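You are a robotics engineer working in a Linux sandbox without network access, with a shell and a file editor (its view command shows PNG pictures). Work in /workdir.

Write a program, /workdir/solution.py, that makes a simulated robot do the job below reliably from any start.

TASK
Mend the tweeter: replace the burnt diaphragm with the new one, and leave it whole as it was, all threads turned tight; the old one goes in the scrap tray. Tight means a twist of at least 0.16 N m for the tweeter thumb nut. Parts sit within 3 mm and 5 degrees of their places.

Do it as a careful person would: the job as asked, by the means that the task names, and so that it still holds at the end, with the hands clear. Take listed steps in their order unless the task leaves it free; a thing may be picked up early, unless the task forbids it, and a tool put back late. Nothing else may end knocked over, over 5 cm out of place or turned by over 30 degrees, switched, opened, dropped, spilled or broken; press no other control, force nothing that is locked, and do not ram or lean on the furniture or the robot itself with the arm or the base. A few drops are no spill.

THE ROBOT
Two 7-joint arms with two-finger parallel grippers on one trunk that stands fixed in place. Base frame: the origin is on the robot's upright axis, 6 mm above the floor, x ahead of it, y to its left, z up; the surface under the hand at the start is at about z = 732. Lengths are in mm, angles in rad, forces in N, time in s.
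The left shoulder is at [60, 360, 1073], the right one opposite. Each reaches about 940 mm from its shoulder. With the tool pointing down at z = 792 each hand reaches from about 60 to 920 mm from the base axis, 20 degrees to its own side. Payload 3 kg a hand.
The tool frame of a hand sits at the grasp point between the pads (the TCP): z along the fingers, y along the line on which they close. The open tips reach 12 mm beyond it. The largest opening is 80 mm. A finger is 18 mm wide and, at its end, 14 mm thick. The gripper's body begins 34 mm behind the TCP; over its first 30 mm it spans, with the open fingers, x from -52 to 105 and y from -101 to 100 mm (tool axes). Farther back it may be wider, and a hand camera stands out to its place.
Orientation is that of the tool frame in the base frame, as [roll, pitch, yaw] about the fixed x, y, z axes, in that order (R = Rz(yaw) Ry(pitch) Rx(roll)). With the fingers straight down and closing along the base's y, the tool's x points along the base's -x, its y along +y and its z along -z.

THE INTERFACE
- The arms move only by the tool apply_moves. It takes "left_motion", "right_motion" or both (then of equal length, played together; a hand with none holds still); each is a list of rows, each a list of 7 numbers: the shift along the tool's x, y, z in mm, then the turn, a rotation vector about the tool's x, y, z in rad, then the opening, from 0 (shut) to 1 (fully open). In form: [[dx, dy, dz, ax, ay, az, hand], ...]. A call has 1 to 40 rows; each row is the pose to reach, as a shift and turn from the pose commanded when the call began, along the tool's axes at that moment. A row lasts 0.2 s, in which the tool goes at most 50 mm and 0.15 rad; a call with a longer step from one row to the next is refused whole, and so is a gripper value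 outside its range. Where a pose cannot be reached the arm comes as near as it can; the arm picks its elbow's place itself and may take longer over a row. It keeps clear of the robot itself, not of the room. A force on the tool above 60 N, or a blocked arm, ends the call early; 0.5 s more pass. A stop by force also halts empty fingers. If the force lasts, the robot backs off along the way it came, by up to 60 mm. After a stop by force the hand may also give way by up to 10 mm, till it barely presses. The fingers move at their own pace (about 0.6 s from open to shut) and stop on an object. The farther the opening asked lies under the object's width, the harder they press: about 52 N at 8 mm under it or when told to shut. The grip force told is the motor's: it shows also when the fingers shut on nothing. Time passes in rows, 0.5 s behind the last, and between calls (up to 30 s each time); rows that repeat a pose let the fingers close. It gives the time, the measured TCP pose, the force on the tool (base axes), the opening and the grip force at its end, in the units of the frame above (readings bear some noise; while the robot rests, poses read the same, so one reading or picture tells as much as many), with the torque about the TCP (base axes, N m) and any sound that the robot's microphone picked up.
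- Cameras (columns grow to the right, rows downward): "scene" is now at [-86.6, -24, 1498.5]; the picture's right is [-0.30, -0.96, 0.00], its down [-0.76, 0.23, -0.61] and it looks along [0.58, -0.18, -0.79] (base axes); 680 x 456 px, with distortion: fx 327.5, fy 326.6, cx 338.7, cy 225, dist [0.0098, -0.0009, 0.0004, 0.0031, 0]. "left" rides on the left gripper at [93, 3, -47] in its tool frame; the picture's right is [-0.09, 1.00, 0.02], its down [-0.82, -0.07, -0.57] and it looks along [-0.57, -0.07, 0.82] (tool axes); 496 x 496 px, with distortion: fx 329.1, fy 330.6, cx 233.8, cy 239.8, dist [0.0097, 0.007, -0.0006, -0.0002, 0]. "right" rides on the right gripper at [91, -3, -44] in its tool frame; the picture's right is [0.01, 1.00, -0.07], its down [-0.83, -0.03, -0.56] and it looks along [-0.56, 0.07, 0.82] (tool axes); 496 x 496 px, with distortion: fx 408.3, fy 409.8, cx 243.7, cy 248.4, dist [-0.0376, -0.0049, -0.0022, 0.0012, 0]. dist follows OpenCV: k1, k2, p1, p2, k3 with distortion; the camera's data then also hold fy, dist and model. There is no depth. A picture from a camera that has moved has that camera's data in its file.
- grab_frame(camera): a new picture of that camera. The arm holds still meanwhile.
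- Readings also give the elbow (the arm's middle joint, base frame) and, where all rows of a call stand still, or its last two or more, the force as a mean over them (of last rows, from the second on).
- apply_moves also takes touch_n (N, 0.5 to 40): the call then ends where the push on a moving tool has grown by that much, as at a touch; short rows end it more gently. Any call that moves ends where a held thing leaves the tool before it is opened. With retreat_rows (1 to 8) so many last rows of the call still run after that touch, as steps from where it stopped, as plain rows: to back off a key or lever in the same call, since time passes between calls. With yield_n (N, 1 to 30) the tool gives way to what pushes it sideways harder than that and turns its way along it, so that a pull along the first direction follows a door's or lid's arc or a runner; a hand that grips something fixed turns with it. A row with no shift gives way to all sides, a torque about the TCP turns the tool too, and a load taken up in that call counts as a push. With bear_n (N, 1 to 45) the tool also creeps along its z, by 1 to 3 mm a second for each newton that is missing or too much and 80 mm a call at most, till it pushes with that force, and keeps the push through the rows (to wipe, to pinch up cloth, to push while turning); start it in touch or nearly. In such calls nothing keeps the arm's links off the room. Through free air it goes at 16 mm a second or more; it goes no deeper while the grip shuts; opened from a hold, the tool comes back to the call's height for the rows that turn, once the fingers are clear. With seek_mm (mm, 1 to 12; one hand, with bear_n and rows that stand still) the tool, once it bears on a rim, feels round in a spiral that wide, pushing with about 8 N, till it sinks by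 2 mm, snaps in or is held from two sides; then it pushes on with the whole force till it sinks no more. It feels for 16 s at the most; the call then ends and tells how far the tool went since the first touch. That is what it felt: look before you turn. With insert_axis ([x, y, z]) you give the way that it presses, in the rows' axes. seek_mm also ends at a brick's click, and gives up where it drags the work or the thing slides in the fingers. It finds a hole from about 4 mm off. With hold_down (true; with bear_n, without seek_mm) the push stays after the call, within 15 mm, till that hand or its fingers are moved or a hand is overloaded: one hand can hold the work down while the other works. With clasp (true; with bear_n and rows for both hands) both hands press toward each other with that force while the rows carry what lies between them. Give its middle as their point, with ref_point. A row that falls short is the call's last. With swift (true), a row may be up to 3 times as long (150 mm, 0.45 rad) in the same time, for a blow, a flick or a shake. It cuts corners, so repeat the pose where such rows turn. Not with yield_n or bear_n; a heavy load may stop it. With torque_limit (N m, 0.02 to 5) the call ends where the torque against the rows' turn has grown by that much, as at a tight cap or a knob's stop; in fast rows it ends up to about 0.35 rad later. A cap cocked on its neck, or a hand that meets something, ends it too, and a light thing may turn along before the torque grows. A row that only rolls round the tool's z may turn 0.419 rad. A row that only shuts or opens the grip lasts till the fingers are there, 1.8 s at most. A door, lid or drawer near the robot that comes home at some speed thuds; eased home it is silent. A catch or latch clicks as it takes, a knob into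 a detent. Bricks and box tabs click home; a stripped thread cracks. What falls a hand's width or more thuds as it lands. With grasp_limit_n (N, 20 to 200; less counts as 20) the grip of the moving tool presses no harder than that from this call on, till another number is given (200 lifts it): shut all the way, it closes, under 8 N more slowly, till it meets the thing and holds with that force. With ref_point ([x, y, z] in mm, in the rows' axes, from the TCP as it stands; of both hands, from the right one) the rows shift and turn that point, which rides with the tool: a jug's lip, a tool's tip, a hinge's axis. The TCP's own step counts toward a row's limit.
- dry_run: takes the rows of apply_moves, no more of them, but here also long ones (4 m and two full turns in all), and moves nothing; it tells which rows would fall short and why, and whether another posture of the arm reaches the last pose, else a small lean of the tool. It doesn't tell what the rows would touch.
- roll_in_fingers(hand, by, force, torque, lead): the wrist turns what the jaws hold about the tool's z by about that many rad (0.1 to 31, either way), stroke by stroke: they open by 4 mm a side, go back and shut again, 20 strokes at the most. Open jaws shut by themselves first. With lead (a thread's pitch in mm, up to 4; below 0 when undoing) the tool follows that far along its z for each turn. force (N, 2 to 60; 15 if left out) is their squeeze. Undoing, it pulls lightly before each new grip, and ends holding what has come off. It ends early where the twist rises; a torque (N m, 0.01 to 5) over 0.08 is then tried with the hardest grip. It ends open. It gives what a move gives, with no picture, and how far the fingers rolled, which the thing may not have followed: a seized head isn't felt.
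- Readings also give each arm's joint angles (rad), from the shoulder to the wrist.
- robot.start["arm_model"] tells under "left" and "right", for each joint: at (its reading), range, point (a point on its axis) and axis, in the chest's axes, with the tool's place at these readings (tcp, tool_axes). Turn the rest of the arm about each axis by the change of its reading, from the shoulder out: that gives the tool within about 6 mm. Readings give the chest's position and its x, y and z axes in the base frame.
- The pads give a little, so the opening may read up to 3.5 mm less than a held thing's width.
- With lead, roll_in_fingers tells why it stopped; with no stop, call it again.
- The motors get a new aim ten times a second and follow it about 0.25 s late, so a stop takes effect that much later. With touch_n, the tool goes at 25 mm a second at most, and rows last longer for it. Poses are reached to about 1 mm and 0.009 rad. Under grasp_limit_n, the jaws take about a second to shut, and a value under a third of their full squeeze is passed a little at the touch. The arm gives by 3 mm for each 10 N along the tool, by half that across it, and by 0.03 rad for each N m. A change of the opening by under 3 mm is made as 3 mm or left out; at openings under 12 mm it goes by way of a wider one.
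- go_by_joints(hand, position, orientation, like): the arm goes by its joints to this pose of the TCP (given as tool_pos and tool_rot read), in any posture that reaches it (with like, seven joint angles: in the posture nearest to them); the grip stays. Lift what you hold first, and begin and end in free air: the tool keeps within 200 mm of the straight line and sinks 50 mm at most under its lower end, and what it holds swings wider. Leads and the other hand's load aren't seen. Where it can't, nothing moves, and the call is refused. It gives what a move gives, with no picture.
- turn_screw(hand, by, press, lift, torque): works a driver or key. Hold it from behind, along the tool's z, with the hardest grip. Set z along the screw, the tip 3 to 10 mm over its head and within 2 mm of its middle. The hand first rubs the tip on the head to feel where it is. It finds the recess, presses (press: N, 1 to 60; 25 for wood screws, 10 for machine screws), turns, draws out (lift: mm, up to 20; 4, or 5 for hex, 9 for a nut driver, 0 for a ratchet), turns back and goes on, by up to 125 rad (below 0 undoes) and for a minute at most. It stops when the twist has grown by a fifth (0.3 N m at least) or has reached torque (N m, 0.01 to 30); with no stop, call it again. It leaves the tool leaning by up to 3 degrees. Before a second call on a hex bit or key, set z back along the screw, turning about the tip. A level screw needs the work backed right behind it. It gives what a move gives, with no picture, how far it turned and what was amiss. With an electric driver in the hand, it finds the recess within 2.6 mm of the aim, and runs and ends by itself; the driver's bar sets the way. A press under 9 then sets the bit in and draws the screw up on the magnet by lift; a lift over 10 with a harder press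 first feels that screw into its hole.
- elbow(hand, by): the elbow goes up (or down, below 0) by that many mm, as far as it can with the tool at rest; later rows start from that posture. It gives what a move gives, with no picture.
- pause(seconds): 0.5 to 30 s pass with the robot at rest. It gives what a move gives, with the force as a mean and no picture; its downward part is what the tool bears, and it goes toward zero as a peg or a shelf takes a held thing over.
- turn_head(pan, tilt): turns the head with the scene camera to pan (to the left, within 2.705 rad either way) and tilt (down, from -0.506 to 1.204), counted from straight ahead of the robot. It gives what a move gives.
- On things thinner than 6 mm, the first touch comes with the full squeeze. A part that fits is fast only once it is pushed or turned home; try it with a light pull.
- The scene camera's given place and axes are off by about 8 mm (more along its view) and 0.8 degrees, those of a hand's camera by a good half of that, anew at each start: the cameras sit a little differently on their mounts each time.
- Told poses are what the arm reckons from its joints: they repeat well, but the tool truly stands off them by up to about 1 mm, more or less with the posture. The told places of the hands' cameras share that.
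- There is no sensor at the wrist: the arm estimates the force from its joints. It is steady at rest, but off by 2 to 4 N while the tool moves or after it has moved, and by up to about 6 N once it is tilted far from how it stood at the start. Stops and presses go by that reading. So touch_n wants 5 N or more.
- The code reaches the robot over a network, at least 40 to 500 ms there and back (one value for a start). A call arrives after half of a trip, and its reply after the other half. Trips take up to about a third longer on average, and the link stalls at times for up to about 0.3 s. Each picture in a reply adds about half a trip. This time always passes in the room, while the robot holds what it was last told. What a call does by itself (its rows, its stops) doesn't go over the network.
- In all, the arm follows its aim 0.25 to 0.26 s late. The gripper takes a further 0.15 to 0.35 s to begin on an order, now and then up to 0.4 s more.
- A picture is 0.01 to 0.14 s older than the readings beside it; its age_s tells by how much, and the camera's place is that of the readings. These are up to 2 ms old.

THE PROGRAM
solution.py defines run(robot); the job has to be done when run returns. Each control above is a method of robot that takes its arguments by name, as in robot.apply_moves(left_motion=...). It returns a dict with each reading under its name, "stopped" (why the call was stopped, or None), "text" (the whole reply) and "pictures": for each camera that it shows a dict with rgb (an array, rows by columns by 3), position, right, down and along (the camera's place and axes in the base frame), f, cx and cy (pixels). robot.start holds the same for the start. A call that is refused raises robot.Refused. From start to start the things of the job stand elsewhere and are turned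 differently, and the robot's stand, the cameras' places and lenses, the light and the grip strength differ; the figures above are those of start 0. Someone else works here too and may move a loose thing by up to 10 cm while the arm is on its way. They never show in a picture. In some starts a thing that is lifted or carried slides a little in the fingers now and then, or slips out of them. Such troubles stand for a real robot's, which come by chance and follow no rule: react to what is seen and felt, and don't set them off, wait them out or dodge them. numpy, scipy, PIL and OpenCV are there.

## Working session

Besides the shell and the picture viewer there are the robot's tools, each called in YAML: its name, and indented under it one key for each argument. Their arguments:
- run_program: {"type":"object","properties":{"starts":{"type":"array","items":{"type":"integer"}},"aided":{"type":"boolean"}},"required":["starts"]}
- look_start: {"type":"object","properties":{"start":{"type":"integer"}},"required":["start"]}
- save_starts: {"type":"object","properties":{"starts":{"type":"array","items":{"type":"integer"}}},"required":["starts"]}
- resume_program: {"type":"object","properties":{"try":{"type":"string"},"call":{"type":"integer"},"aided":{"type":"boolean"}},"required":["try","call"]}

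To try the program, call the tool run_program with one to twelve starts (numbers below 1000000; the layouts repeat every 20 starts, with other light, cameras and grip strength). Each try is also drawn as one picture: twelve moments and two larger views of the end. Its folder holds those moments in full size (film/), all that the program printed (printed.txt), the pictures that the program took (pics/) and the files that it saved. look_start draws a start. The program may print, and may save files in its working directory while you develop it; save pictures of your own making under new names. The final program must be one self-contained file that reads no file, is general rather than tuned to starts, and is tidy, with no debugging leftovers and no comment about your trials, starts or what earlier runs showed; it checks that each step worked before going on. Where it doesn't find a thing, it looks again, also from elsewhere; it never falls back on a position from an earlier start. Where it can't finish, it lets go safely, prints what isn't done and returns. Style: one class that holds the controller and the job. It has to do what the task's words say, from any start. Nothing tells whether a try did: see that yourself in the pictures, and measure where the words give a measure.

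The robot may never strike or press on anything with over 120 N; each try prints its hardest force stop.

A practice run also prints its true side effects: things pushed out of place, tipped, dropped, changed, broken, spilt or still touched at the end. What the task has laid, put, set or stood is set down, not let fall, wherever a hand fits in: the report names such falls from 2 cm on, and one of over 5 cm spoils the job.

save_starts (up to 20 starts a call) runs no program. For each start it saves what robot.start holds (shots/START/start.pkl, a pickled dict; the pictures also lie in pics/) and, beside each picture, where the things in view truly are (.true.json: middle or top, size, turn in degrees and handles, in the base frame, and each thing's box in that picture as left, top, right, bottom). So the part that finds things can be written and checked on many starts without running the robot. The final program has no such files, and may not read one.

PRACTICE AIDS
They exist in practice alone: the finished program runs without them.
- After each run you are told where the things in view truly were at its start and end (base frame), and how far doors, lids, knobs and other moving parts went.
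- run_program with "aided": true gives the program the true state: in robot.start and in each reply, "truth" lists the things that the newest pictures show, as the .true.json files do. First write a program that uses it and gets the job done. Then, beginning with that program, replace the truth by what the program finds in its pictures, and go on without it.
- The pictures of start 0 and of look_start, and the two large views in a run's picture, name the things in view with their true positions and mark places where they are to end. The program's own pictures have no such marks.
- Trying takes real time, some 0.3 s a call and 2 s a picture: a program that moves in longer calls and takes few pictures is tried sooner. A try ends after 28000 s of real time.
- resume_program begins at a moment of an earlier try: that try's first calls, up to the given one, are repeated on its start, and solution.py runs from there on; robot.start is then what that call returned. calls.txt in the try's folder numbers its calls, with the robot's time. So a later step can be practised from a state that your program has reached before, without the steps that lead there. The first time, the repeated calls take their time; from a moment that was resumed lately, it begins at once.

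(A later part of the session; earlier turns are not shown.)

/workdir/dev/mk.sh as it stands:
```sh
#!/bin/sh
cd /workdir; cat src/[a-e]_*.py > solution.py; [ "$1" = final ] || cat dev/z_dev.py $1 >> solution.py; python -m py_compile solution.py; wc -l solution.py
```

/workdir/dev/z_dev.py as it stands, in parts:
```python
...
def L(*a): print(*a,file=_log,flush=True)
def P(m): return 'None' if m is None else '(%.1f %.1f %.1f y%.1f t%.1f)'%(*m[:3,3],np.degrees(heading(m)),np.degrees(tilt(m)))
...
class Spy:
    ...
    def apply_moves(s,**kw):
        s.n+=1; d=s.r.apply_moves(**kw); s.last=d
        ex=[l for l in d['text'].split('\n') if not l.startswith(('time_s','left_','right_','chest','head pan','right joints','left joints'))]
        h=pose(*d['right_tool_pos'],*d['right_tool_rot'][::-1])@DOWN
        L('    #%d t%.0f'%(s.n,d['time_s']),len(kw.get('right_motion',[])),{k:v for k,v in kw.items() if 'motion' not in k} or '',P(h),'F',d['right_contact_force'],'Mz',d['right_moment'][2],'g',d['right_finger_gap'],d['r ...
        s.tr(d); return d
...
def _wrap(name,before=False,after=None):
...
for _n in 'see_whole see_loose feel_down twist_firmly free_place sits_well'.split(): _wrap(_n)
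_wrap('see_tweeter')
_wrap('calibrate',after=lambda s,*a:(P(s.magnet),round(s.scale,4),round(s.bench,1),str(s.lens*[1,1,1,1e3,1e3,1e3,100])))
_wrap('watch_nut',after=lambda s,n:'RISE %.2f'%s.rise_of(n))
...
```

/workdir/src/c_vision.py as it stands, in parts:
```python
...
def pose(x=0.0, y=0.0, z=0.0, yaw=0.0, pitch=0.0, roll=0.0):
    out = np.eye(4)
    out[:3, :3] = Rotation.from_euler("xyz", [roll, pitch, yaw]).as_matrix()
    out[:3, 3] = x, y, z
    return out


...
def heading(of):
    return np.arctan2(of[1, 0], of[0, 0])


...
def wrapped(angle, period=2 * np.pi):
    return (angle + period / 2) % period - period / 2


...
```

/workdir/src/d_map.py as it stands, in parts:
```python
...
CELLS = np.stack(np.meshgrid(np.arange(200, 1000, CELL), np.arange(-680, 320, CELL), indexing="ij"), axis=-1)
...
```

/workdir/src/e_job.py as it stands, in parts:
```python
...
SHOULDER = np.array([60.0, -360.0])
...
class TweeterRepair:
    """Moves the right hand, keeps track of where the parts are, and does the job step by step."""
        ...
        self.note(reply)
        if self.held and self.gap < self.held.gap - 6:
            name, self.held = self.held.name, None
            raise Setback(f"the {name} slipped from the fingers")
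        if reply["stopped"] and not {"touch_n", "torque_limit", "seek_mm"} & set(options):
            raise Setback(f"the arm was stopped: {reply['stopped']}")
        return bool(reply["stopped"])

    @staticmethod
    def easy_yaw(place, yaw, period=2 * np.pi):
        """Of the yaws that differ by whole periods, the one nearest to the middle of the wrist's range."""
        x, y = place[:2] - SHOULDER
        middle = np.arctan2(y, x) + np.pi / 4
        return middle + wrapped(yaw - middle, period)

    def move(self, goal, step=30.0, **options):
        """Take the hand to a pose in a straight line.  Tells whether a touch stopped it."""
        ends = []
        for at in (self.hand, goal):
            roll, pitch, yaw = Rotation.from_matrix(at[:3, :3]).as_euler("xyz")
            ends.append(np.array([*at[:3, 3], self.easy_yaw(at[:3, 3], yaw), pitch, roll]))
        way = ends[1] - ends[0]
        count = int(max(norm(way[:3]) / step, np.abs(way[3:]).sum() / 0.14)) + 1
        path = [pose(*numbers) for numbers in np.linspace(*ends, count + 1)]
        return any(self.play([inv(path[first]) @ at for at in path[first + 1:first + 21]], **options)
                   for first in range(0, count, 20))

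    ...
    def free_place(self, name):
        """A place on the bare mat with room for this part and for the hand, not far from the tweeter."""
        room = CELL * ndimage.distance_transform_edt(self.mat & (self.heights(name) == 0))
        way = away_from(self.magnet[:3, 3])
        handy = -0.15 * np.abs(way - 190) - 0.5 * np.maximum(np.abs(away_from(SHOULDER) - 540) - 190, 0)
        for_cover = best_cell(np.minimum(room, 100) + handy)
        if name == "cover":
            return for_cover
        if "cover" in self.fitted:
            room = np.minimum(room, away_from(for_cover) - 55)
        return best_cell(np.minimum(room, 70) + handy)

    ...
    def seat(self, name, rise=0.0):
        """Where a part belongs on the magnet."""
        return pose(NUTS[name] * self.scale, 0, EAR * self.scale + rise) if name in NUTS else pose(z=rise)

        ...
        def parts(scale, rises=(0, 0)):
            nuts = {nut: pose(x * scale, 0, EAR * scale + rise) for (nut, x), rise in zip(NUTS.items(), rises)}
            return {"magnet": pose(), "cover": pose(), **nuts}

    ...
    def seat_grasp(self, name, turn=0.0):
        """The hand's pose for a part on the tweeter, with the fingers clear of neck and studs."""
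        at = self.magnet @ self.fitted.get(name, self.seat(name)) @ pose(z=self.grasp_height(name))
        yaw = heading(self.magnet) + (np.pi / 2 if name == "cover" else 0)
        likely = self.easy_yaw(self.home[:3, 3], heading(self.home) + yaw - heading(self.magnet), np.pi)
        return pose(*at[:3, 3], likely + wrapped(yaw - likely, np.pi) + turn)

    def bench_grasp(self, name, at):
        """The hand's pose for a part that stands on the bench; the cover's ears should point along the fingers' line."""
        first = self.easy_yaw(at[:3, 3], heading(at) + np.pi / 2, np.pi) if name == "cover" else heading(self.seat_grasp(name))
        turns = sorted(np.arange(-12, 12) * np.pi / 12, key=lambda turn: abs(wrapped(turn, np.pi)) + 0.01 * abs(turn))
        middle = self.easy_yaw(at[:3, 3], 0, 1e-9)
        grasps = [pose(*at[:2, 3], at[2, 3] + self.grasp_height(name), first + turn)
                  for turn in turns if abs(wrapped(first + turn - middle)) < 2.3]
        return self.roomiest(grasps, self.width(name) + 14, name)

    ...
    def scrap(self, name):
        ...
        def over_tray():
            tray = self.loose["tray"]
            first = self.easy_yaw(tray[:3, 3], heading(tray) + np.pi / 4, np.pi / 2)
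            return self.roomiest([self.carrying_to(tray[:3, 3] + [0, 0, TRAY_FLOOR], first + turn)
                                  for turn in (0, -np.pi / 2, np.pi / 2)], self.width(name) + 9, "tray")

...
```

```bash
cd /workdir && python - <<'E'
s=open('src/e_job.py').read()
s=s.replace('''    @staticmethod
    def easy_yaw(place, yaw, period=2 * np.pi):
        """Of the yaws that differ by whole periods, the one nearest to the middle of the wrist's range."""
        x, y = place[:2] - SHOULDER
        middle = np.arctan2(y, x) + np.pi / 4
        return middle + wrapped(yaw - middle, period)
''','''    @staticmethod
    def easy_yaw(at, yaw=None, period=2 * np.pi):
        """The yaw in the middle of the wrist's range at a place, or the nearest to it that is whole periods from yaw."""
        x, y = at[:2, 3] - SHOULDER
        middle = np.arctan2(y, x) + 0.6
        return middle if yaw is None else middle + wrapped(yaw - middle, period)
''')
s=s.replace("self.easy_yaw(at[:3, 3], yaw)","self.easy_yaw(at, yaw)").replace("self.easy_yaw(self.home[:3, 3],","self.easy_yaw(self.home,").replace("self.easy_yaw(tray[:3, 3],","self.easy_yaw(tray,")
s=s.replace('''        first = self.easy_yaw(at[:3, 3], heading(at) + np.pi / 2, np.pi) if name == "cover" else heading(self.seat_grasp(name))
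''','''        middle = self.easy_yaw(at)
        first = self.easy_yaw(at, heading(at) + np.pi / 2, np.pi) if name == "cover" else middle
''').replace('''        middle = self.easy_yaw(at[:3, 3], 0, 1e-9)\n''','')
s=s.replace("- 540) - 190, 0)\n","- 540) - 190, 0)\n        handy -= 0.5 * np.maximum(SHOULDER[1] + 90 - CELLS[..., 1], 0)\n")
open('src/e_job.py','w').write(s)
s=open('dev/z_dev.py').read()
s=s.replace("d['stopped'] or ''","(d['stopped'] or '')[:130].replace('(right hand): the force on the tool changed by as much as was asked; the commanded pose now lies on the row','TOUCH')")
s=s.replace("_wrap('see_tweeter')","""_st=TweeterRepair.see_tweeter
def _see(self,*a,**k):
    r=_st(self,*a,**k)
    L('  > tw',*([P(r.pose)]+['%s(%.1f %.1f %.1f)%.2f'%(n[:3],*r.parts[n][:3,3]-self.seat(n)[:3,3],r.shares[n]) if n!='magnet' else '%.2f'%r.shares[n] for n in r.parts if r.shares[n]>0] if r else ['NONE'])); return r
TweeterRepair.see_tweeter=_see""").replace("round(s.scale,4),round(s.bench,1)","'%.4f %.1f'%(s.scale,s.bench)")
open('dev/z_dev.py','w').write(s)
E
dev/mk.sh
```

```text
1083 solution.py
```

run_program:
  starts: [60,61,62,63,64,65,66,68]
  aided: true

```text
start 60: the program ran to its end; ended at 144 s after 59 calls; force stops 0; side effects: hd nut0 is still touched; picture: runs/011_start60/film.png
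truly, at the start (base frame, mm): horn tweeter magnet middle [576.0, -28.0, 760.0], turned -132.0 degrees; throat cover middle [576.0, -28.0, 792.0], turned -132.0 degrees; new diaphragm middle [364.0, -278.0, 740.0], turned 142.0 degrees; tweeter thumb nut middle [607.0, 6.0, 791.0], turned -151.0 degrees; tweeter thumb nut middle [546.0, -63.0, 791.0], turned -149.0 degrees; scrap top [510.0, -276.0, 736.0], turned 33.0 degrees; scrap tray middle [510.0, -276.0, 743.0], turned 33.0 degrees; yellow plug middle [472.0, 194.0, 738.0], turned -95.0 degrees; yellow patch lead middle [401.0, 261.0, 735.0]; yellow plug middle [507.0, 289.0, 738.0], turned -102.0 degrees; level meter middle [633.0, 237.0, 759.0], turned -100.0 degrees; green plug middle [443.0, 342.0, 738.0], turned -112.0 degrees
truly, at the end (base frame, mm): horn tweeter magnet middle [577.0, -28.0, 760.0], turned -132.0 degrees; throat cover middle [577.0, -28.0, 792.0], turned -132.0 degrees; new diaphragm middle [364.0, -278.0, 740.0], turned 142.0 degrees; tweeter thumb nut middle [615.0, -176.0, 879.0], turned -55.0 degrees; tweeter thumb nut middle [546.0, -62.0, 791.0], turned -149.0 degrees; scrap top [510.0, -276.0, 736.0], turned 33.0 degrees; scrap tray middle [510.0, -276.0, 743.0], turned 33.0 degrees; leaflet middle [795.0, -40.0, 856.0], turned -91.0 degrees; green plug middle [443.0, 342.0, 738.0], turned -112.0 degrees; green patch lead middle [372.0, 399.0, 735.0]; green plug middle [476.0, 391.0, 738.0], turned -107.0 degrees; orange plug middle [490.0, 473.0, 739.0], turned -54.0 degrees; yellow patch lead middle [401.0, 261.0, 735.0]; yellow plug middle [507.0, 289.0, 738.0], turned -102.0 degrees; dummy load middle [619.0, 424.0, 759.0], turned -89.0 degrees; yellow plug middle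 [472.0, 194.0, 738.0], turned -95.0 degrees
Gave up, as the arm was stopped: stopped in row 2 (right hand): the arm was blocked (forearm on something outside); the commanded pose is now the measured one. Not done: take off the first nut, take off the second nut, take off the cover, scrap the old diaphragm, put on the new diaphragm, put on the cover, screw the first nut tight, screw the second nut tight, check the tweeter.

start 61: the program ran to its end; ended at 627 s after 270 calls; force stops 0; side effects: none; picture: runs/011_start61/film.png
truly, at the start (base frame, mm): horn tweeter magnet middle [575.0, 2.0, 765.0], turned -21.0 degrees; throat cover middle [575.0, 2.0, 794.0], turned -21.0 degrees; new diaphragm middle [434.0, -252.0, 746.0], turned -179.0 degrees; tweeter thumb nut middle [536.0, 18.0, 792.0], turned -21.0 degrees; tweeter thumb nut middle [615.0, -13.0, 792.0], turned -21.0 degrees; burnt diaphragm middle [575.0, 2.0, 780.0], turned -21.0 degrees; scrap top [639.0, -273.0, 742.0], turned 68.0 degrees; scrap tray middle [639.0, -273.0, 750.0], turned 68.0 degrees; yellow plug middle [555.0, 191.0, 745.0], turned -61.0 degrees; yellow patch lead middle [464.0, 213.0, 741.0]; yellow plug middle [554.0, 250.0, 745.0], turned -99.0 degrees; level meter middle [695.0, 175.0, 765.0], turned -82.0 degrees; green plug middle [561.0, 321.0, 745.0], turned -99.0 degrees; leaflet middle [851.0, -175.0, 876.0], turned -82.0 degrees; green patch lead middle [461.0, 358.0, 741.0]; green plug middle [544.0, 379.0, 745.0], turned -102.0 degrees
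truly, at the end (base frame, mm): horn tweeter magnet middle [576.0, 2.0, 765.0], turned -20.0 degrees; throat cover middle [576.0, 3.0, 794.0], turned -20.0 degrees; tweeter thumb nut middle [460.0, -45.0, 752.0], turned -115.0 degrees; tweeter thumb nut middle [641.0, 3.0, 752.0], turned 57.0 degrees; burnt diaphragm middle [639.0, -274.0, 750.0], turned -157.0 degrees; scrap top [639.0, -273.0, 742.0], turned 68.0 degrees; scrap tray middle [639.0, -273.0, 750.0], turned 68.0 degrees; leaflet middle [852.0, -174.0, 876.0], turned -83.0 degrees; green patch lead middle [461.0, 358.0, 741.0]; orange plug middle [539.0, 411.0, 746.0], turned -90.0 degrees; green plug middle [544.0, 379.0, 745.0], turned -102.0 degrees; green plug middle [561.0, 321.0, 745.0], turned -99.0 degrees; yellow patch lead middle [464.0, 213.0, 741.0]; yellow plug middle [554.0, 250.0, 745.0], turned -99.0 degrees; blue plug middle [540.0, 555.0, 746.0], turned -120.0 degrees; yellow plug middle [555.0, 191.0, 745.0], turned -61.0 degrees
Gave up, as the arm was stopped: stopped in row 2 (right hand): the arm was blocked (forearm on something outside); the commanded pose is now the measured one. Not done: screw the first nut tight, screw the second nut tight, check the tweeter.

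start 62: the program ran to its end; ended at 49 s after 33 calls; force stops 0; side effects: none; picture: runs/011_start62/film.png
truly, at the start (base frame, mm): horn tweeter magnet middle [421.0, -80.0, 770.0], turned -41.0 degrees; throat cover middle [421.0, -80.0, 803.0], turned -41.0 degrees; new diaphragm middle [420.0, -264.0, 748.0], turned 72.0 degrees; tweeter thumb nut middle [384.0, -49.0, 801.0], turned -41.0 degrees; tweeter thumb nut middle [457.0, -112.0, 801.0], turned -41.0 degrees; scrap top [556.0, -256.0, 743.0], turned -130.0 degrees; scrap tray middle [556.0, -256.0, 750.0], turned -130.0 degrees; leaflet middle [773.0, -48.0, 867.0], turned -79.0 degrees; level meter middle [613.0, 261.0, 766.0], turned -77.0 degrees
truly, at the end (base frame, mm): horn tweeter magnet middle [421.0, -80.0, 770.0], turned -41.0 degrees; throat cover middle [421.0, -80.0, 803.0], turned -41.0 degrees; new diaphragm middle [420.0, -264.0, 748.0], turned 72.0 degrees; tweeter thumb nut middle [384.0, -49.0, 801.0], turned -41.0 degrees; tweeter thumb nut middle [457.0, -112.0, 801.0], turned -41.0 degrees; burnt diaphragm middle [421.0, -80.0, 787.0], turned -41.0 degrees; scrap top [556.0, -256.0, 743.0], turned -130.0 degrees; yellow patch lead middle [413.0, 360.0, 746.0]; scrap tray middle [556.0, -256.0, 750.0], turned -130.0 degrees; green patch lead middle [425.0, 343.0, 743.0]; orange plug middle [432.0, 463.0, 747.0], turned -67.0 degrees; green plug middle [489.0, 404.0, 746.0], turned -47.0 degrees; green plug middle [503.0, 398.0, 746.0], turned -46.0 degrees; yellow plug middle [497.0, 318.0, 747.0], turned -141.0 degrees; yellow plug middle [457.0, 271.0, 746.0], turned -156.0 degrees; dummy load middle [593.0, 460.0, 766.0], turned -86.0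 degrees
Gave up, as the arm was stopped: stopped in row 2 (right hand): the arm was blocked (forearm on something outside); the commanded pose is now the measured one. Not done: find the tweeter, take off the first nut, take off the second nut, take off the cover, scrap the old diaphragm, put on the new diaphragm, put on the cover, screw the first nut tight, screw the second nut tight, check the tweeter.

start 63: the program ran to its end; ended at 767 s after 354 calls; force stops 0; side effects: hd magnet on the floor; hd cover on the floor; hd new on the floor; picture: runs/011_start63/film.png
truly, at the start (base frame, mm): horn tweeter magnet middle [384.0, -124.0, 767.0], turned -106.0 degrees; throat cover middle [384.0, -124.0, 796.0], turned -106.0 degrees; new diaphragm middle [541.0, -208.0, 749.0], turned 13.0 degrees; tweeter thumb nut middle [396.0, -84.0, 795.0], turned -163.0 degrees; tweeter thumb nut middle [373.0, -164.0, 795.0], turned 51.0 degrees; scrap top [519.0, -399.0, 745.0], turned 137.0 degrees; scrap tray middle [519.0, -399.0, 752.0], turned 137.0 degrees; level meter middle [669.0, 57.0, 766.0], turned -62.0 degrees; yellow plug middle [566.0, 81.0, 747.0], turned -64.0 degrees; leaflet middle [773.0, -300.0, 875.0], turned -107.0 degrees; yellow patch lead middle [463.0, 57.0, 744.0]; yellow plug middle [496.0, 149.0, 747.0], turned -27.0 degrees; green plug middle [579.0, 219.0, 747.0], turned -110.0 degrees
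truly, at the end (base frame, mm): horn tweeter magnet middle [292.0, -139.0, 54.0], turned 61.0 degrees; throat cover middle [267.0, -125.0, 55.0], turned 62.0 degrees; new diaphragm middle [277.0, -130.0, 52.0], turned -113.0 degrees; tweeter thumb nut middle [257.0, -146.0, 89.0], turned 61.0 degrees; burnt diaphragm middle [518.0, -399.0, 753.0], turned -177.0 degrees; scrap top [519.0, -399.0, 745.0], turned 137.0 degrees; yellow patch lead middle [463.0, 57.0, 744.0]; yellow plug middle [566.0, 81.0, 747.0], turned -64.0 degrees; yellow plug middle [496.0, 149.0, 747.0], turned -27.0 degrees; level meter middle [669.0, 57.0, 766.0], turned -62.0 degrees; scrap tray middle [519.0, -399.0, 752.0], turned 137.0 degrees; blue plug middle [532.0, 471.0, 748.0], turned -71.0 degrees; orange plug middle [546.0, 313.0, 748.0], turned -56.0 degrees; green patch lead middle [498.0, 269.0, 744.0]; green plug middle [579.0, 219.0, 747.0], turned -110.0 degrees; green plug middle [595.0, 296.0, 747.0], turned -81.0 degrees
Gave up, as the fingers lost the first nut. Not done: screw the first nut tight, screw the second nut tight, check the tweeter.

start 64: the program ran to its end; ended at 388 s after 192 calls; force stops 0; side effects: none; picture: runs/011_start64/film.png
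truly, at the start (base frame, mm): horn tweeter magnet middle [595.0, -81.0, 777.0], turned -163.0 degrees; throat cover middle [595.0, -81.0, 811.0], turned -163.0 degrees; new diaphragm middle [468.0, -440.0, 756.0], turned 157.0 degrees; tweeter thumb nut middle [642.0, -67.0, 810.0], turned -129.0 degrees; tweeter thumb nut middle [549.0, -95.0, 809.0], turned 116.0 degrees; scrap top [628.0, -260.0, 751.0], turned 138.0 degrees; yellow plug middle [562.0, 155.0, 753.0], turned -81.0 degrees; yellow plug middle [555.0, 195.0, 753.0], turned -78.0 degrees; level meter middle [715.0, 95.0, 773.0], turned -99.0 degrees; green plug middle [560.0, 235.0, 753.0], turned -125.0 degrees; yellow patch lead middle [469.0, 154.0, 750.0]; green plug middle [573.0, 298.0, 753.0], turned -108.0 degrees; dummy load middle [721.0, 292.0, 773.0], turned -105.0 degrees; green patch lead middle [481.0, 298.0, 750.0]; orange plug middle [590.0, 371.0, 754.0], turned -97.0 degrees; scrap tray middle [628.0, -260.0, 758.0], turned 138.0 degrees
truly, at the end (base frame, mm): horn tweeter magnet middle [594.0, -82.0, 777.0], turned -164.0 degrees; throat cover middle [458.0, -216.0, 772.0], turned -164.0 degrees; new diaphragm middle [593.0, -83.0, 794.0], turned 105.0 degrees; tweeter thumb nut middle [453.0, 12.0, 763.0], turned 156.0 degrees; tweeter thumb nut middle [439.0, -92.0, 763.0], turned -126.0 degrees; burnt diaphragm middle [628.0, -260.0, 759.0], turned -176.0 degrees; scrap tray middle [628.0, -260.0, 758.0], turned 138.0 degrees; green patch lead middle [481.0, 298.0, 750.0]; orange plug middle [590.0, 371.0, 754.0], turned -97.0 degrees; leaflet middle [852.0, -206.0, 885.0], turned -101.0 degrees; green plug middle [573.0, 298.0, 753.0], turned -108.0 degrees; yellow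 patch lead middle [469.0, 154.0, 750.0]; green plug middle [560.0, 235.0, 753.0], turned -125.0 degrees; yellow plug middle [562.0, 155.0, 753.0], turned -81.0 degrees; blue plug middle [609.0, 508.0, 754.0], turned -61.0 degrees; yellow plug middle [555.0, 195.0, 753.0], turned -78.0 degrees
Gave up, as the cover is no longer where it was. Not done: put on the cover, screw the first nut tight, screw the second nut tight, check the tweeter.

start 65: the program ran to its end; ended at 402 s after 185 calls; force stops 0; side effects: none; picture: runs/011_start65/film.png
truly, at the start (base frame, mm): horn tweeter magnet middle [566.0, -134.0, 771.0], turned -122.0 degrees; throat cover middle [566.0, -134.0, 800.0], turned -122.0 degrees; new diaphragm middle [405.0, -353.0, 752.0], turned 105.0 degrees; tweeter thumb nut middle [589.0, -97.0, 798.0], turned -122.0 degrees; tweeter thumb nut middle [544.0, -170.0, 798.0], turned -122.0 degrees; scrap top [581.0, -300.0, 748.0], turned -82.0 degrees; yellow plug middle [490.0, 144.0, 751.0], turned -81.0 degrees; yellow patch lead middle [389.0, 168.0, 747.0]; scrap tray middle [581.0, -300.0, 756.0], turned -82.0 degrees; yellow plug middle [462.0, 249.0, 751.0], turned -57.0 degrees; green plug middle [474.0, 303.0, 751.0], turned -93.0 degrees; level meter middle [670.0, 210.0, 772.0], turned -79.0 degrees; green plug middle [488.0, 332.0, 751.0], turned -115.0 degrees
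truly, at the end (base frame, mm): horn tweeter magnet middle [566.0, -133.0, 771.0], turned -122.0 degrees; throat cover middle [452.0, 5.0, 766.0], turned 59.0 degrees; new diaphragm middle [405.0, -353.0, 752.0], turned 105.0 degrees; tweeter thumb nut middle [710.0, -256.0, 758.0], turned 178.0 degrees; tweeter thumb nut middle [651.0, 34.0, 758.0], turned 86.0 degrees; burnt diaphragm middle [566.0, -134.0, 786.0], turned -122.0 degrees; scrap top [581.0, -300.0, 748.0], turned -82.0 degrees; scrap tray middle [581.0, -300.0, 756.0], turned -82.0 degrees; leaflet middle [850.0, -90.0, 877.0], turned -79.0 degrees; yellow plug middle [490.0, 144.0, 751.0], turned -81.0 degrees; green patch lead middle [400.0, 348.0, 748.0]; orange plug middle [471.0, 408.0, 752.0], turned -79.0 degrees; green plug middle [488.0, 332.0, 751.0], turned -115.0 degrees; green plug middle [474.0, 303.0, 751.0], turned -93.0 degrees; yellow plug middle [462.0, 249.0, 751.0], turned -57.0 degrees; level meter middle [670.0, 210.0, 772.0], turned -79.0 degrees
Gave up, as the fingers did not get hold of the old diaphragm. Not done: scrap the old diaphragm, put on the new diaphragm, put on the cover, screw the first nut tight, screw the second nut tight, check the tweeter.

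start 66: the program ran to its end; ended at 638 s after 314 calls; force stops 0; side effects: none; picture: runs/011_start66/film.png
truly, at the start (base frame, mm): horn tweeter magnet middle [600.0, 12.0, 771.0], turned -26.0 degrees; throat cover middle [600.0, 12.0, 804.0], turned -26.0 degrees; new diaphragm middle [518.0, -257.0, 749.0], turned 51.0 degrees; tweeter thumb nut middle [556.0, 33.0, 803.0], turned 169.0 degrees; tweeter thumb nut middle [644.0, -9.0, 803.0], turned -100.0 degrees; burnt diaphragm middle [600.0, 12.0, 788.0], turned -26.0 degrees; scrap top [638.0, -224.0, 745.0], turned 121.0 degrees; scrap tray middle [638.0, -224.0, 752.0], turned 121.0 degrees; yellow plug middle [586.0, 156.0, 747.0], turned -134.0 degrees; yellow patch lead middle [525.0, 244.0, 744.0]; yellow plug middle [615.0, 235.0, 747.0], turned -124.0 degrees; green patch lead middle [534.0, 307.0, 746.0]; level meter middle [715.0, 208.0, 765.0], turned -60.0 degrees; green plug middle [620.0, 318.0, 747.0], turned -47.0 degrees; leaflet middle [930.0, -181.0, 875.0], turned -93.0 degrees; green plug middle [594.0, 397.0, 747.0], turned -45.0 degrees
truly, at the end (base frame, mm): horn tweeter magnet middle [600.0, 12.0, 771.0], turned -25.0 degrees; throat cover middle [599.0, 12.0, 804.0], turned -25.0 degrees; new diaphragm middle [600.0, 13.0, 788.0], turned 159.0 degrees; tweeter thumb nut middle [556.0, 33.0, 802.0], turned 27.0 degrees; tweeter thumb nut middle [643.0, -9.0, 802.0], turned -153.0 degrees; burnt diaphragm middle [639.0, -225.0, 753.0], turned -104.0 degrees; scrap top [638.0, -224.0, 745.0], turned 121.0 degrees; yellow plug middle [586.0, 156.0, 747.0], turned -134.0 degrees; level meter middle [715.0, 208.0, 765.0], turned -60.0 degrees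; yellow plug middle [615.0, 235.0, 747.0], turned -124.0 degrees; scrap tray middle [638.0, -224.0, 752.0], turned 121.0 degrees; yellow patch lead middle [525.0, 244.0, 744.0]; green patch lead middle [534.0, 307.0, 746.0]; green plug middle [620.0, 318.0, 747.0], turned -47.0 degrees; leaflet middle [930.0, -181.0, 875.0], turned -93.0 degrees; orange plug middle [578.0, 414.0, 748.0], turned -57.0 degrees
The tweeter is mended.

start 68: the program ran to its end; ended at 1956 s after 1347 calls; force stops 0; side effects: none; picture: runs/011_start68/film.png
truly, at the start (base frame, mm): horn tweeter magnet middle [654.0, 18.0, 771.0], turned -72.0 degrees; throat cover middle [654.0, 18.0, 802.0], turned -72.0 degrees; new diaphragm middle [455.0, -117.0, 750.0], turned -149.0 degrees; tweeter thumb nut middle [640.0, 61.0, 801.0], turned 71.0 degrees; tweeter thumb nut middle [668.0, -26.0, 800.0], turned -72.0 degrees; scrap top [638.0, -161.0, 746.0], turned 176.0 degrees; scrap tray middle [638.0, -161.0, 753.0], turned 176.0 degrees; yellow plug middle [573.0, 249.0, 749.0], turned -87.0 degrees; yellow plug middle [551.0, 285.0, 749.0], turned -99.0 degrees; yellow patch lead middle [469.0, 262.0, 745.0]; green plug middle [557.0, 319.0, 749.0], turned -97.0 degrees; level meter middle [749.0, 236.0, 770.0], turned -89.0 degrees; leaflet middle [861.0, -152.0, 885.0], turned -89.0 degrees; green patch lead middle [457.0, 352.0, 745.0]; green plug middle [545.0, 392.0, 749.0], turned -86.0 degrees; dummy load middle [696.0, 429.0, 770.0], turned -88.0 degrees
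truly, at the end (base frame, mm): horn tweeter magnet middle [654.0, 17.0, 771.0], turned -73.0 degrees; throat cover middle [654.0, 17.0, 802.0], turned -72.0 degrees; new diaphragm middle [654.0, 17.0, 787.0], turned -108.0 degrees; tweeter thumb nut middle [640.0, 61.0, 800.0], turned -141.0 degrees; tweeter thumb nut middle [668.0, -26.0, 800.0], turned 88.0 degrees; burnt diaphragm middle [638.0, -162.0, 754.0], turned -135.0 degrees; scrap top [638.0, -161.0, 746.0], turned 176.0 degrees; scrap tray middle [638.0, -161.0, 753.0], turned 176.0 degrees; leaflet middle [861.0, -152.0, 885.0], turned -89.0 degrees; level meter middle [749.0, 236.0, 770.0], turned -89.0 degrees; yellow plug middle [573.0, 249.0, 749.0], turned -87.0 degrees; yellow plug middle [551.0, 285.0, 749.0], turned -99.0 degrees; yellow patch lead middle [469.0, 262.0, 745.0]; green plug middle [557.0, 319.0, 749.0], turned -97.0 degrees; green patch lead middle [457.0, 352.0, 745.0]; green plug middle [545.0, 392.0, 749.0], turned -86.0 degrees
The tweeter is mended.
```

```bash
cd /workdir; for s in 60 61 62 63 64 65 66 68; do echo "--$s $(grep END runs/011_start$s/log.txt)"; grep SETB runs/011_start$s/log.txt | cut -c1-70 | uniq -c; done; for s in 60 61 62; do echo --$s; grep -v " pic \|TRUE" runs/011_start$s/log.txt | grep -m2 -B5 "SETBACK the arm" | cut -c1-200; done
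```

```text
--60 END real 218 cpu 16
      1 !! SETBACK the arm was stopped: stopped in row 10 (right hand): the ar
      5 !! SETBACK the arm was stopped: stopped in row 2 (right hand): the arm
--61 END real 704 cpu 28
      1 !! SETBACK the first nut slipped from the fingers
      1 !! SETBACK the first nut could not be measured
      1 !! SETBACK the first nut is no longer where it was
      1 !! SETBACK the first nut could not be measured
      1 !! SETBACK the arm was stopped: stopped in row 12 (right hand): the ar
      1 !! SETBACK the arm was stopped: stopped in row 2 (right hand): the arm
--62 END real 41 cpu 5
      1 !! SETBACK the arm was stopped: stopped in row 13 (right hand): the ar
      1 !! SETBACK the arm was stopped: stopped in row 12 (right hand): the ar
      4 !! SETBACK the arm was stopped: stopped in row 2 (right hand): the arm
--63 END real 1017 cpu 43
      1 !! SETBACK the fingers did not get hold of the old diaphragm
      1 !! SETBACK the new diaphragm is no longer where it was
      1 !! SETBACK the arm was stopped: stopped in row 1 (right hand): the hel
      5 !! SETBACK the fingers lost the first nut
--64 END real 451 cpu 24
      6 !! SETBACK the cover is no longer where it was
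--65 END real 504 cpu 24
      6 !! SETBACK the fingers did not get hold of the old diaphragm
--66 END real 928 cpu 36
--68 END real 3301 cpu 128
      5 !! SETBACK the first nut does not get tight
--60
    #52 t135 7  (606.9 5.9 834.5 y94.6 t0.2) F [-0.7, -0.6, 0.6] Mz -0.19 g 21.4 37.4 ey-309 j-0.7  
    #53 t137 3  (606.8 5.6 893.6 y94.5 t0.3) F [0.3, -1.0, 0.8] Mz -0.08 g 21.4 37.3 ey-316 j-0.7  
  > lift [first nut] -> None {name:first nut gap:21.400 scale:1.096 pose:(0.1 -0.2 -30.2 y-94.6 t0.1)}
  > free_place [first nut] -> [ 624. -212.] 
    #54 t139 10  (620.9 -179.8 893.6 y159.6 t0.4) F [-0.7, -0.6, 0.7] Mz 0.04 g 21.4 37.7 ey-429 j-2.0 stopped in row 10 (right hand): the arm was blocked (forearm on something outside); the commanded
!! SETBACK the arm was stopped: stopped in row 10 (right hand): the arm was blocked (forearm on something outside); the commanded pose is now the measured one
== take_off [first nut] real 212
== take [first nut] real 212
  > free_place [first nut] -> [ 624. -212.] 
    #55 t140 2  (619.2 -178.9 894.0 y161.3 t0.3) F [1.2, -1.5, -0.2] Mz 0.03 g 21.4 38.2 ey-431 j-2.1 stopped in row 2 (right hand): the arm was blocked (forearm on something outside); the commanded p
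!! SETBACK the arm was stopped: stopped in row 2 (right hand): the arm was blocked (forearm on something outside); the commanded pose is now the measured one
--61
!! SETBACK the first nut could not be measured
== screw_on [first nut] real 700
== put_on [first nut] real 700
== take [first nut] real 700
    #269 t626 12  (575.7 -263.6 918.1 y37.3 t1.5) F [1.3, -2.0, 0.3] Mz 0.03 g 34.0 0.0 ey-432 j-0.1 stopped in row 12 (right hand): the arm was blocked (forearm on something outside); the commanded p
!! SETBACK the arm was stopped: stopped in row 12 (right hand): the arm was blocked (forearm on something outside); the commanded pose is now the measured one
== screw_on [first nut] real 703
== put_on [first nut] real 703
== take [first nut] real 703
    #270 t627 2  (579.4 -279.7 907.7 y39.6 t0.9) F [1.0, -0.6, 0.1] Mz 0.1 g 34.0 0.0 ey-440 j-0.2 stopped in row 2 (right hand): the arm was blocked (forearm on something outside); the commanded pose
!! SETBACK the arm was stopped: stopped in row 2 (right hand): the arm was blocked (forearm on something outside); the commanded pose is now the measured one
--62
    #13 t19 5  (461.9 -38.4 905.1 y0.4 t0.3) F [-0.8, -0.5, 0.0] Mz 0.02 g 80.0 0.2 ey-346 j1.0  
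  > see_whole [0.200] -> [(426.1 -80.7 770.6 y-41.0 t0.0) 1.225] 
    #15 t22 5  (448.9 -103.8 906.2 y23.0 t14.5) F [1.2, 2.2, -0.4] Mz 0.31 g 80.0 0.1 ey-383 j0.4  
  > see_whole [0.200] -> [(424.1 -75.9 770.6 y-40.7 t0.0) 1.210] 
    #17 t26 18  (423.5 -102.2 898.6 y103.3 t5.4) F [0.7, 0.1, 0.6] Mz 0.06 g 80.0 0.1 ey-426 j-0.6 stopped in row 13 (right hand): the arm was blocked (forearm on something outside); the commanded pos
!! SETBACK the arm was stopped: stopped in row 13 (right hand): the arm was blocked (forearm on something outside); the commanded pose is now the measured one
== survey [] real 24
    #19 t31 15  (476.1 -67.0 1075.9 y-0.1 t14.3) F [-0.1, 0.1, -0.7] Mz 0.03 g 80.0 0.1 ey-349 j0.6  ['the right forearm leant on something, up to 6 N', 'stops so far: 1']
    #21 t33 4  (474.7 63.6 1074.0 y0.1 t14.4) F [-1.2, -1.5, -0.6] Mz 0.12 g 80.0 0.1 ey-326 j1.0  ['stops so far: 1']
    #23 t35 4  (476.5 213.7 1075.1 y0.0 t14.5) F [-0.8, 0.7, 1.1] Mz 0.05 g 80.0 0.1 ey-197 j1.1  ['stops so far: 1']
    #25 t40 12  (367.2 -44.8 1008.8 y0.4 t1.3) F [0.0, 0.8, -0.8] Mz 0.05 g 80.0 0.1 ey-434 j1.1 stopped in row 12 (right hand): the arm was blocked (forearm on something outside); the commanded pose 
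!! SETBACK the arm was stopped: stopped in row 12 (right hand): the arm was blocked (forearm on something outside); the commanded pose is now the measured one
```

```bash
cd /workdir && cat > dev/sl.sh <<'E'
#!/bin/sh
sed "s/ (right hand)//; s/; the commanded pose.*//; s/\['stops so far: [0-9]*'\]//; s/'s line, as.*//; s/grasp_limit_n/gl/; s/  */ /g; s/ t0\.[0-9])/)/g; s/, / /g; s/ ey-[0-9]* j[-0-9.]*//" | cut -c1-${1:-170}
E
chmod +x dev/sl.sh; echo 61; grep -B12 -A22 "slipped" runs/011_start61/log.txt | dev/sl.sh; echo 63;  grep -B7 -A3 "not get hold\|no longer" runs/011_start63/log.txt | dev/sl.sh;  grep -B12 -A16 "SETBACK the arm" runs/011_start63/log.txt | dev/sl.sh 220
```

```text
61
 #190 t490 5 (678.1 -148.5 798.1 y173.1) F [1.0 -1.6 0.3] Mz 0.12 g 33.8 0.0 
 #191 pic right
 > see_loose [first nut] -> (678.5 -148.7 739.5 y-31.4) 
 #192 t493 6 {'touch_n': 8} (678.1 -148.1 768.5 y173.1) F [0.2 -1.5 0.4] Mz 0.27 g 33.8 0.0 
 #193 t496 2 {'gl': 40} (678.1 -148.6 768.6 y173.0) F [0.1 -1.4 0.5] Mz 0.24 g 19.6 32.2 
 TRUE nut[460 -45 738 y-115 t0] [678 -149 738 y-146 t1]
 #194 pic right
 #195 t499 7 (678.3 -148.5 897.5 y173.0) F [0.6 -1.6 -0.7] Mz 0.07 g 19.6 32.4 
 TRUE nut[460 -45 738 y-115 t0] [678 -149 867 y-146 t1]
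 > lift [first nut] -> None {name:first nut gap:19.600 scale:1.005 pose:(0.1 -0.0 -29.5 y155.6)}
 #196 t501 5 (615.5 -13.8 897.9 y-160.2) F [1.3 -1.4 -0.1] Mz 0.11 g 7.0 0.0 stopped in row 5: the held thing left the tool
 TRUE cov[576 3 772 y-20 t0] nut[460 -45 738 y-115 t0] [641 3 738 y57 t180]
!! SETBACK the first nut slipped from the fingers
 #197 t503 2 (615.4 -13.8 897.9 y-160.1) F [1.1 -1.9 0.0] Mz 0.15 g 16.0 0.0 
== screw_on [first nut] real 613
== put_on [first nut] real 613
== take [first nut] real 613
== hunt [first nut] real 613
 #198 t508 20 (535.4 -226.0 1032.7 y51.5 t10.5) F [1.2 -0.1 0.8] Mz 0.09 g 34.0 0.0 
 #199 t510 7 (507.5 -299.5 1079.7 y-0.3 t14.1) F [1.3 -0.5 0.1] Mz 0.0 g 34.0 0.0 
 #200 pic right
 #201 t513 4 (507.5 -177.4 1078.7 y0.2 t14.7) F [1.5 -1.7 0.3] Mz 0.01 g 34.0 0.1 
 #202 pic right
 #203 t516 4 (508.7 -27.2 1080.5 y0.1 t14.2) F [1.5 -0.9 0.6] Mz -0.01 g 34.0 0.0 
 #204 pic right
 > see_loose [first nut] -> (459.6 -45.2 739.5 y0.0) 
 > see_loose [first nut] -> (458.9 -45.0 739.5 y0.0) 
 > see_loose [first nut] -> (458.5 -45.0 739.5 y0.0) 
 > see_loose [first nut] -> None 
 > see_loose [first nut] -> None 
 > see_loose [first nut] -> (585.4 -296.2 739.5 y0.0) 
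 #205 t520 12 (584.7 -295.9 896.2 y41.3) F [0.7 0.5 -0.2] Mz 0.18 g 34.0 0.0 
 #206 pic right
 > see_loose [first nut] -> None 
 > see_loose [first nut] -> None 
63
 #128 t338 1 (383.3 -124.9 899.9 y75.6) F [1.0 -0.2 0.1] Mz -0.12 g 64.6 0.1 
 #129 t340 4 (383.5 -125.6 820.3 y75.6) F [0.9 0.4 -1.2] Mz 0.02 g 64.6 0.0 
 #130 pic right
 > tw (383.7 -124.8 774.9 y75.6) 0.88 old(0.1 0.1 0.0)0.97
 #131 t343 7 {'touch_n': 8} (383.8 -124.4 790.2 y75.5) F [1.1 -0.1 0.2] Mz -0.15 g 64.6 0.1 
 #132 t344 2 {'gl': 25} (383.9 -124.4 790.3 y75.5) F [2.3 -0.1 0.7] Mz -0.14 g 56.6 23.4 
 TRUE old[383 -125 775 y-104 t0]
!! SETBACK the fingers did not get hold of the old diaphragm
 #133 t346 2 (383.9 -124.4 790.3 y75.5) F [0.9 0.2 0.7] Mz -0.15 g 65.6 0.1 
== scrap [old diaphragm] real 460
== take [old diaphragm] real 460
--
 #157 pic right
 > see_loose [new diaphragm] -> (540.5 -208.4 741.9 y0.0) 
 #158 t382 1 (541.0 -208.5 899.8 y37.0) F [0.2 -1.5 -1.3] Mz -0.11 g 64.5 0.0 
 #159 t384 6 (540.9 -208.1 787.3 y36.5) F [2.4 0.8 -1.3] Mz -0.02 g 64.5 0.0 
 TRUE new[532 -275 741 y13 t0]
 #160 pic right
 > see_loose [new diaphragm] -> None 
!! SETBACK the new diaphragm is no longer where it was
== put_on [new diaphragm] real 495
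== take [new diaphragm] real 495
 #161 t387 6 (539.5 -207.8 900.0 y36.5) F [0.7 -0.2 -0.3] Mz -0.06 g 64.5 0.2 
 TRUE mag[359 -121 741 y-137 t0] cov[359 -121 775 y-137 t0] new[359 -122 775 y12 t0] nut[389 -93 780 y114 t0] [637 -189 741 y79 t0]
 #320 pic right
 > tw (358.6 -122.1 774.9 y43.5) 0.86 cov(0.9 0.3 0.0)0.76 fir(0.0 -0.0 1.0)0.88
 > watch_nut [first nut] -> -0.004 RISE 0.97
 #321 t681 1 (394.6 -84.8 810.4 y34.7) F [2.5 -0.4 -1.1] Mz -0.07 g 16.2 18.3 
 TRUE mag[353 -122 741 y-137 t1] cov[353 -121 774 y-137 t1] new[353 -122 774 y12 t1] nut[383 -93 780 y115 t1] [637 -189 741 y79 t0]
 TRUE new[353 -122 775 y12 t1]
 #322 pic right
 > tw (353.2 -121.5 774.9 y43.2) 0.89 cov(0.1 0.1 0.0)0.88 fir(0.0 0.0 0.8)0.83
 > watch_nut [first nut] -> -0.005 RISE 0.76
 #323 t684 1 (395.1 -84.3 810.3 y16.7) F [1.9 2.6 -1.8] Mz -0.12 g 0.0 0.0 stopped in row 1: the held thing left the tool
 TRUE mag[349 -122 741 y-133 t0] cov[349 -121 775 y-134 t0] new[349 -122 775 y15 t0] nut[377 -91 780 y118 t0] [637 -189 741 y79 t0]
!! SETBACK the arm was stopped: stopped in row 1: the held thing left the tool
 #324 t685 2 (394.8 -84.7 810.3 y16.7) F [1.8 2.1 -0.8] Mz -0.1 g 10.1 0.3 
 TRUE cov[349 -122 775 y-134 t0] nut[377 -92 780 y118 t0] [637 -189 741 y79 t0]
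== screw_on [first nut] real 931
 #325 t687 5 (394.0 -84.5 900.1 y16.7) F [-0.6 2.0 0.2] Mz -0.12 g 9.9 0.2 
 #326 t690 10 (384.1 -93.7 899.3 y89.1) F [-1.3 0.7 -0.9] Mz -0.13 g 28.0 0.0 
 #327 pic right
 > tw (348.5 -122.1 774.9 y46.5) 0.90 cov(0.7 0.0 0.0)0.85 fir(0.0 -0.0 0.9)0.98
 #328 t692 3 (377.5 -90.9 839.8 y92.4) F [0.7 -0.2 -1.0] Mz 0.25 g 28.0 0.0 
 #329 pic right
 > tw (348.6 -122.3 774.9 y46.5) 0.79 cov(0.8 0.0 0.0)0.91 fir(0.0 -0.0 0.9)0.97
 #330 t695 6 {'touch_n': 8} (377.4 -91.8 810.2 y92.3) F [1.7 0.3 0.7] Mz 0.12 g 28.0 0.1 
 #331 t698 8 {'gl': 20} (378.6 -93.5 810.3 y0.5) F [3.9 -4.7 2.1] Mz 0.06 g 19.7 18.2 
 TRUE mag[339 -115 740 y-150 t1] cov[339 -114 773 y-151 t1] new[339 -115 774 y-2 t1] nut[375 -94 781 y101 t1] [637 -189 741 y79 t0]
 TRUE mag[339 -114 739 y-150 t1] nut[374 -93 781 y101 t1] [637 -189 741 y79 t0]
 #332 pic right
 > tw (338.3 -114.4 774.9 y29.7) 0.70 cov(0.4 0.1 0.0)0.89 fir(0.0 0.1 0.9)0.90
```

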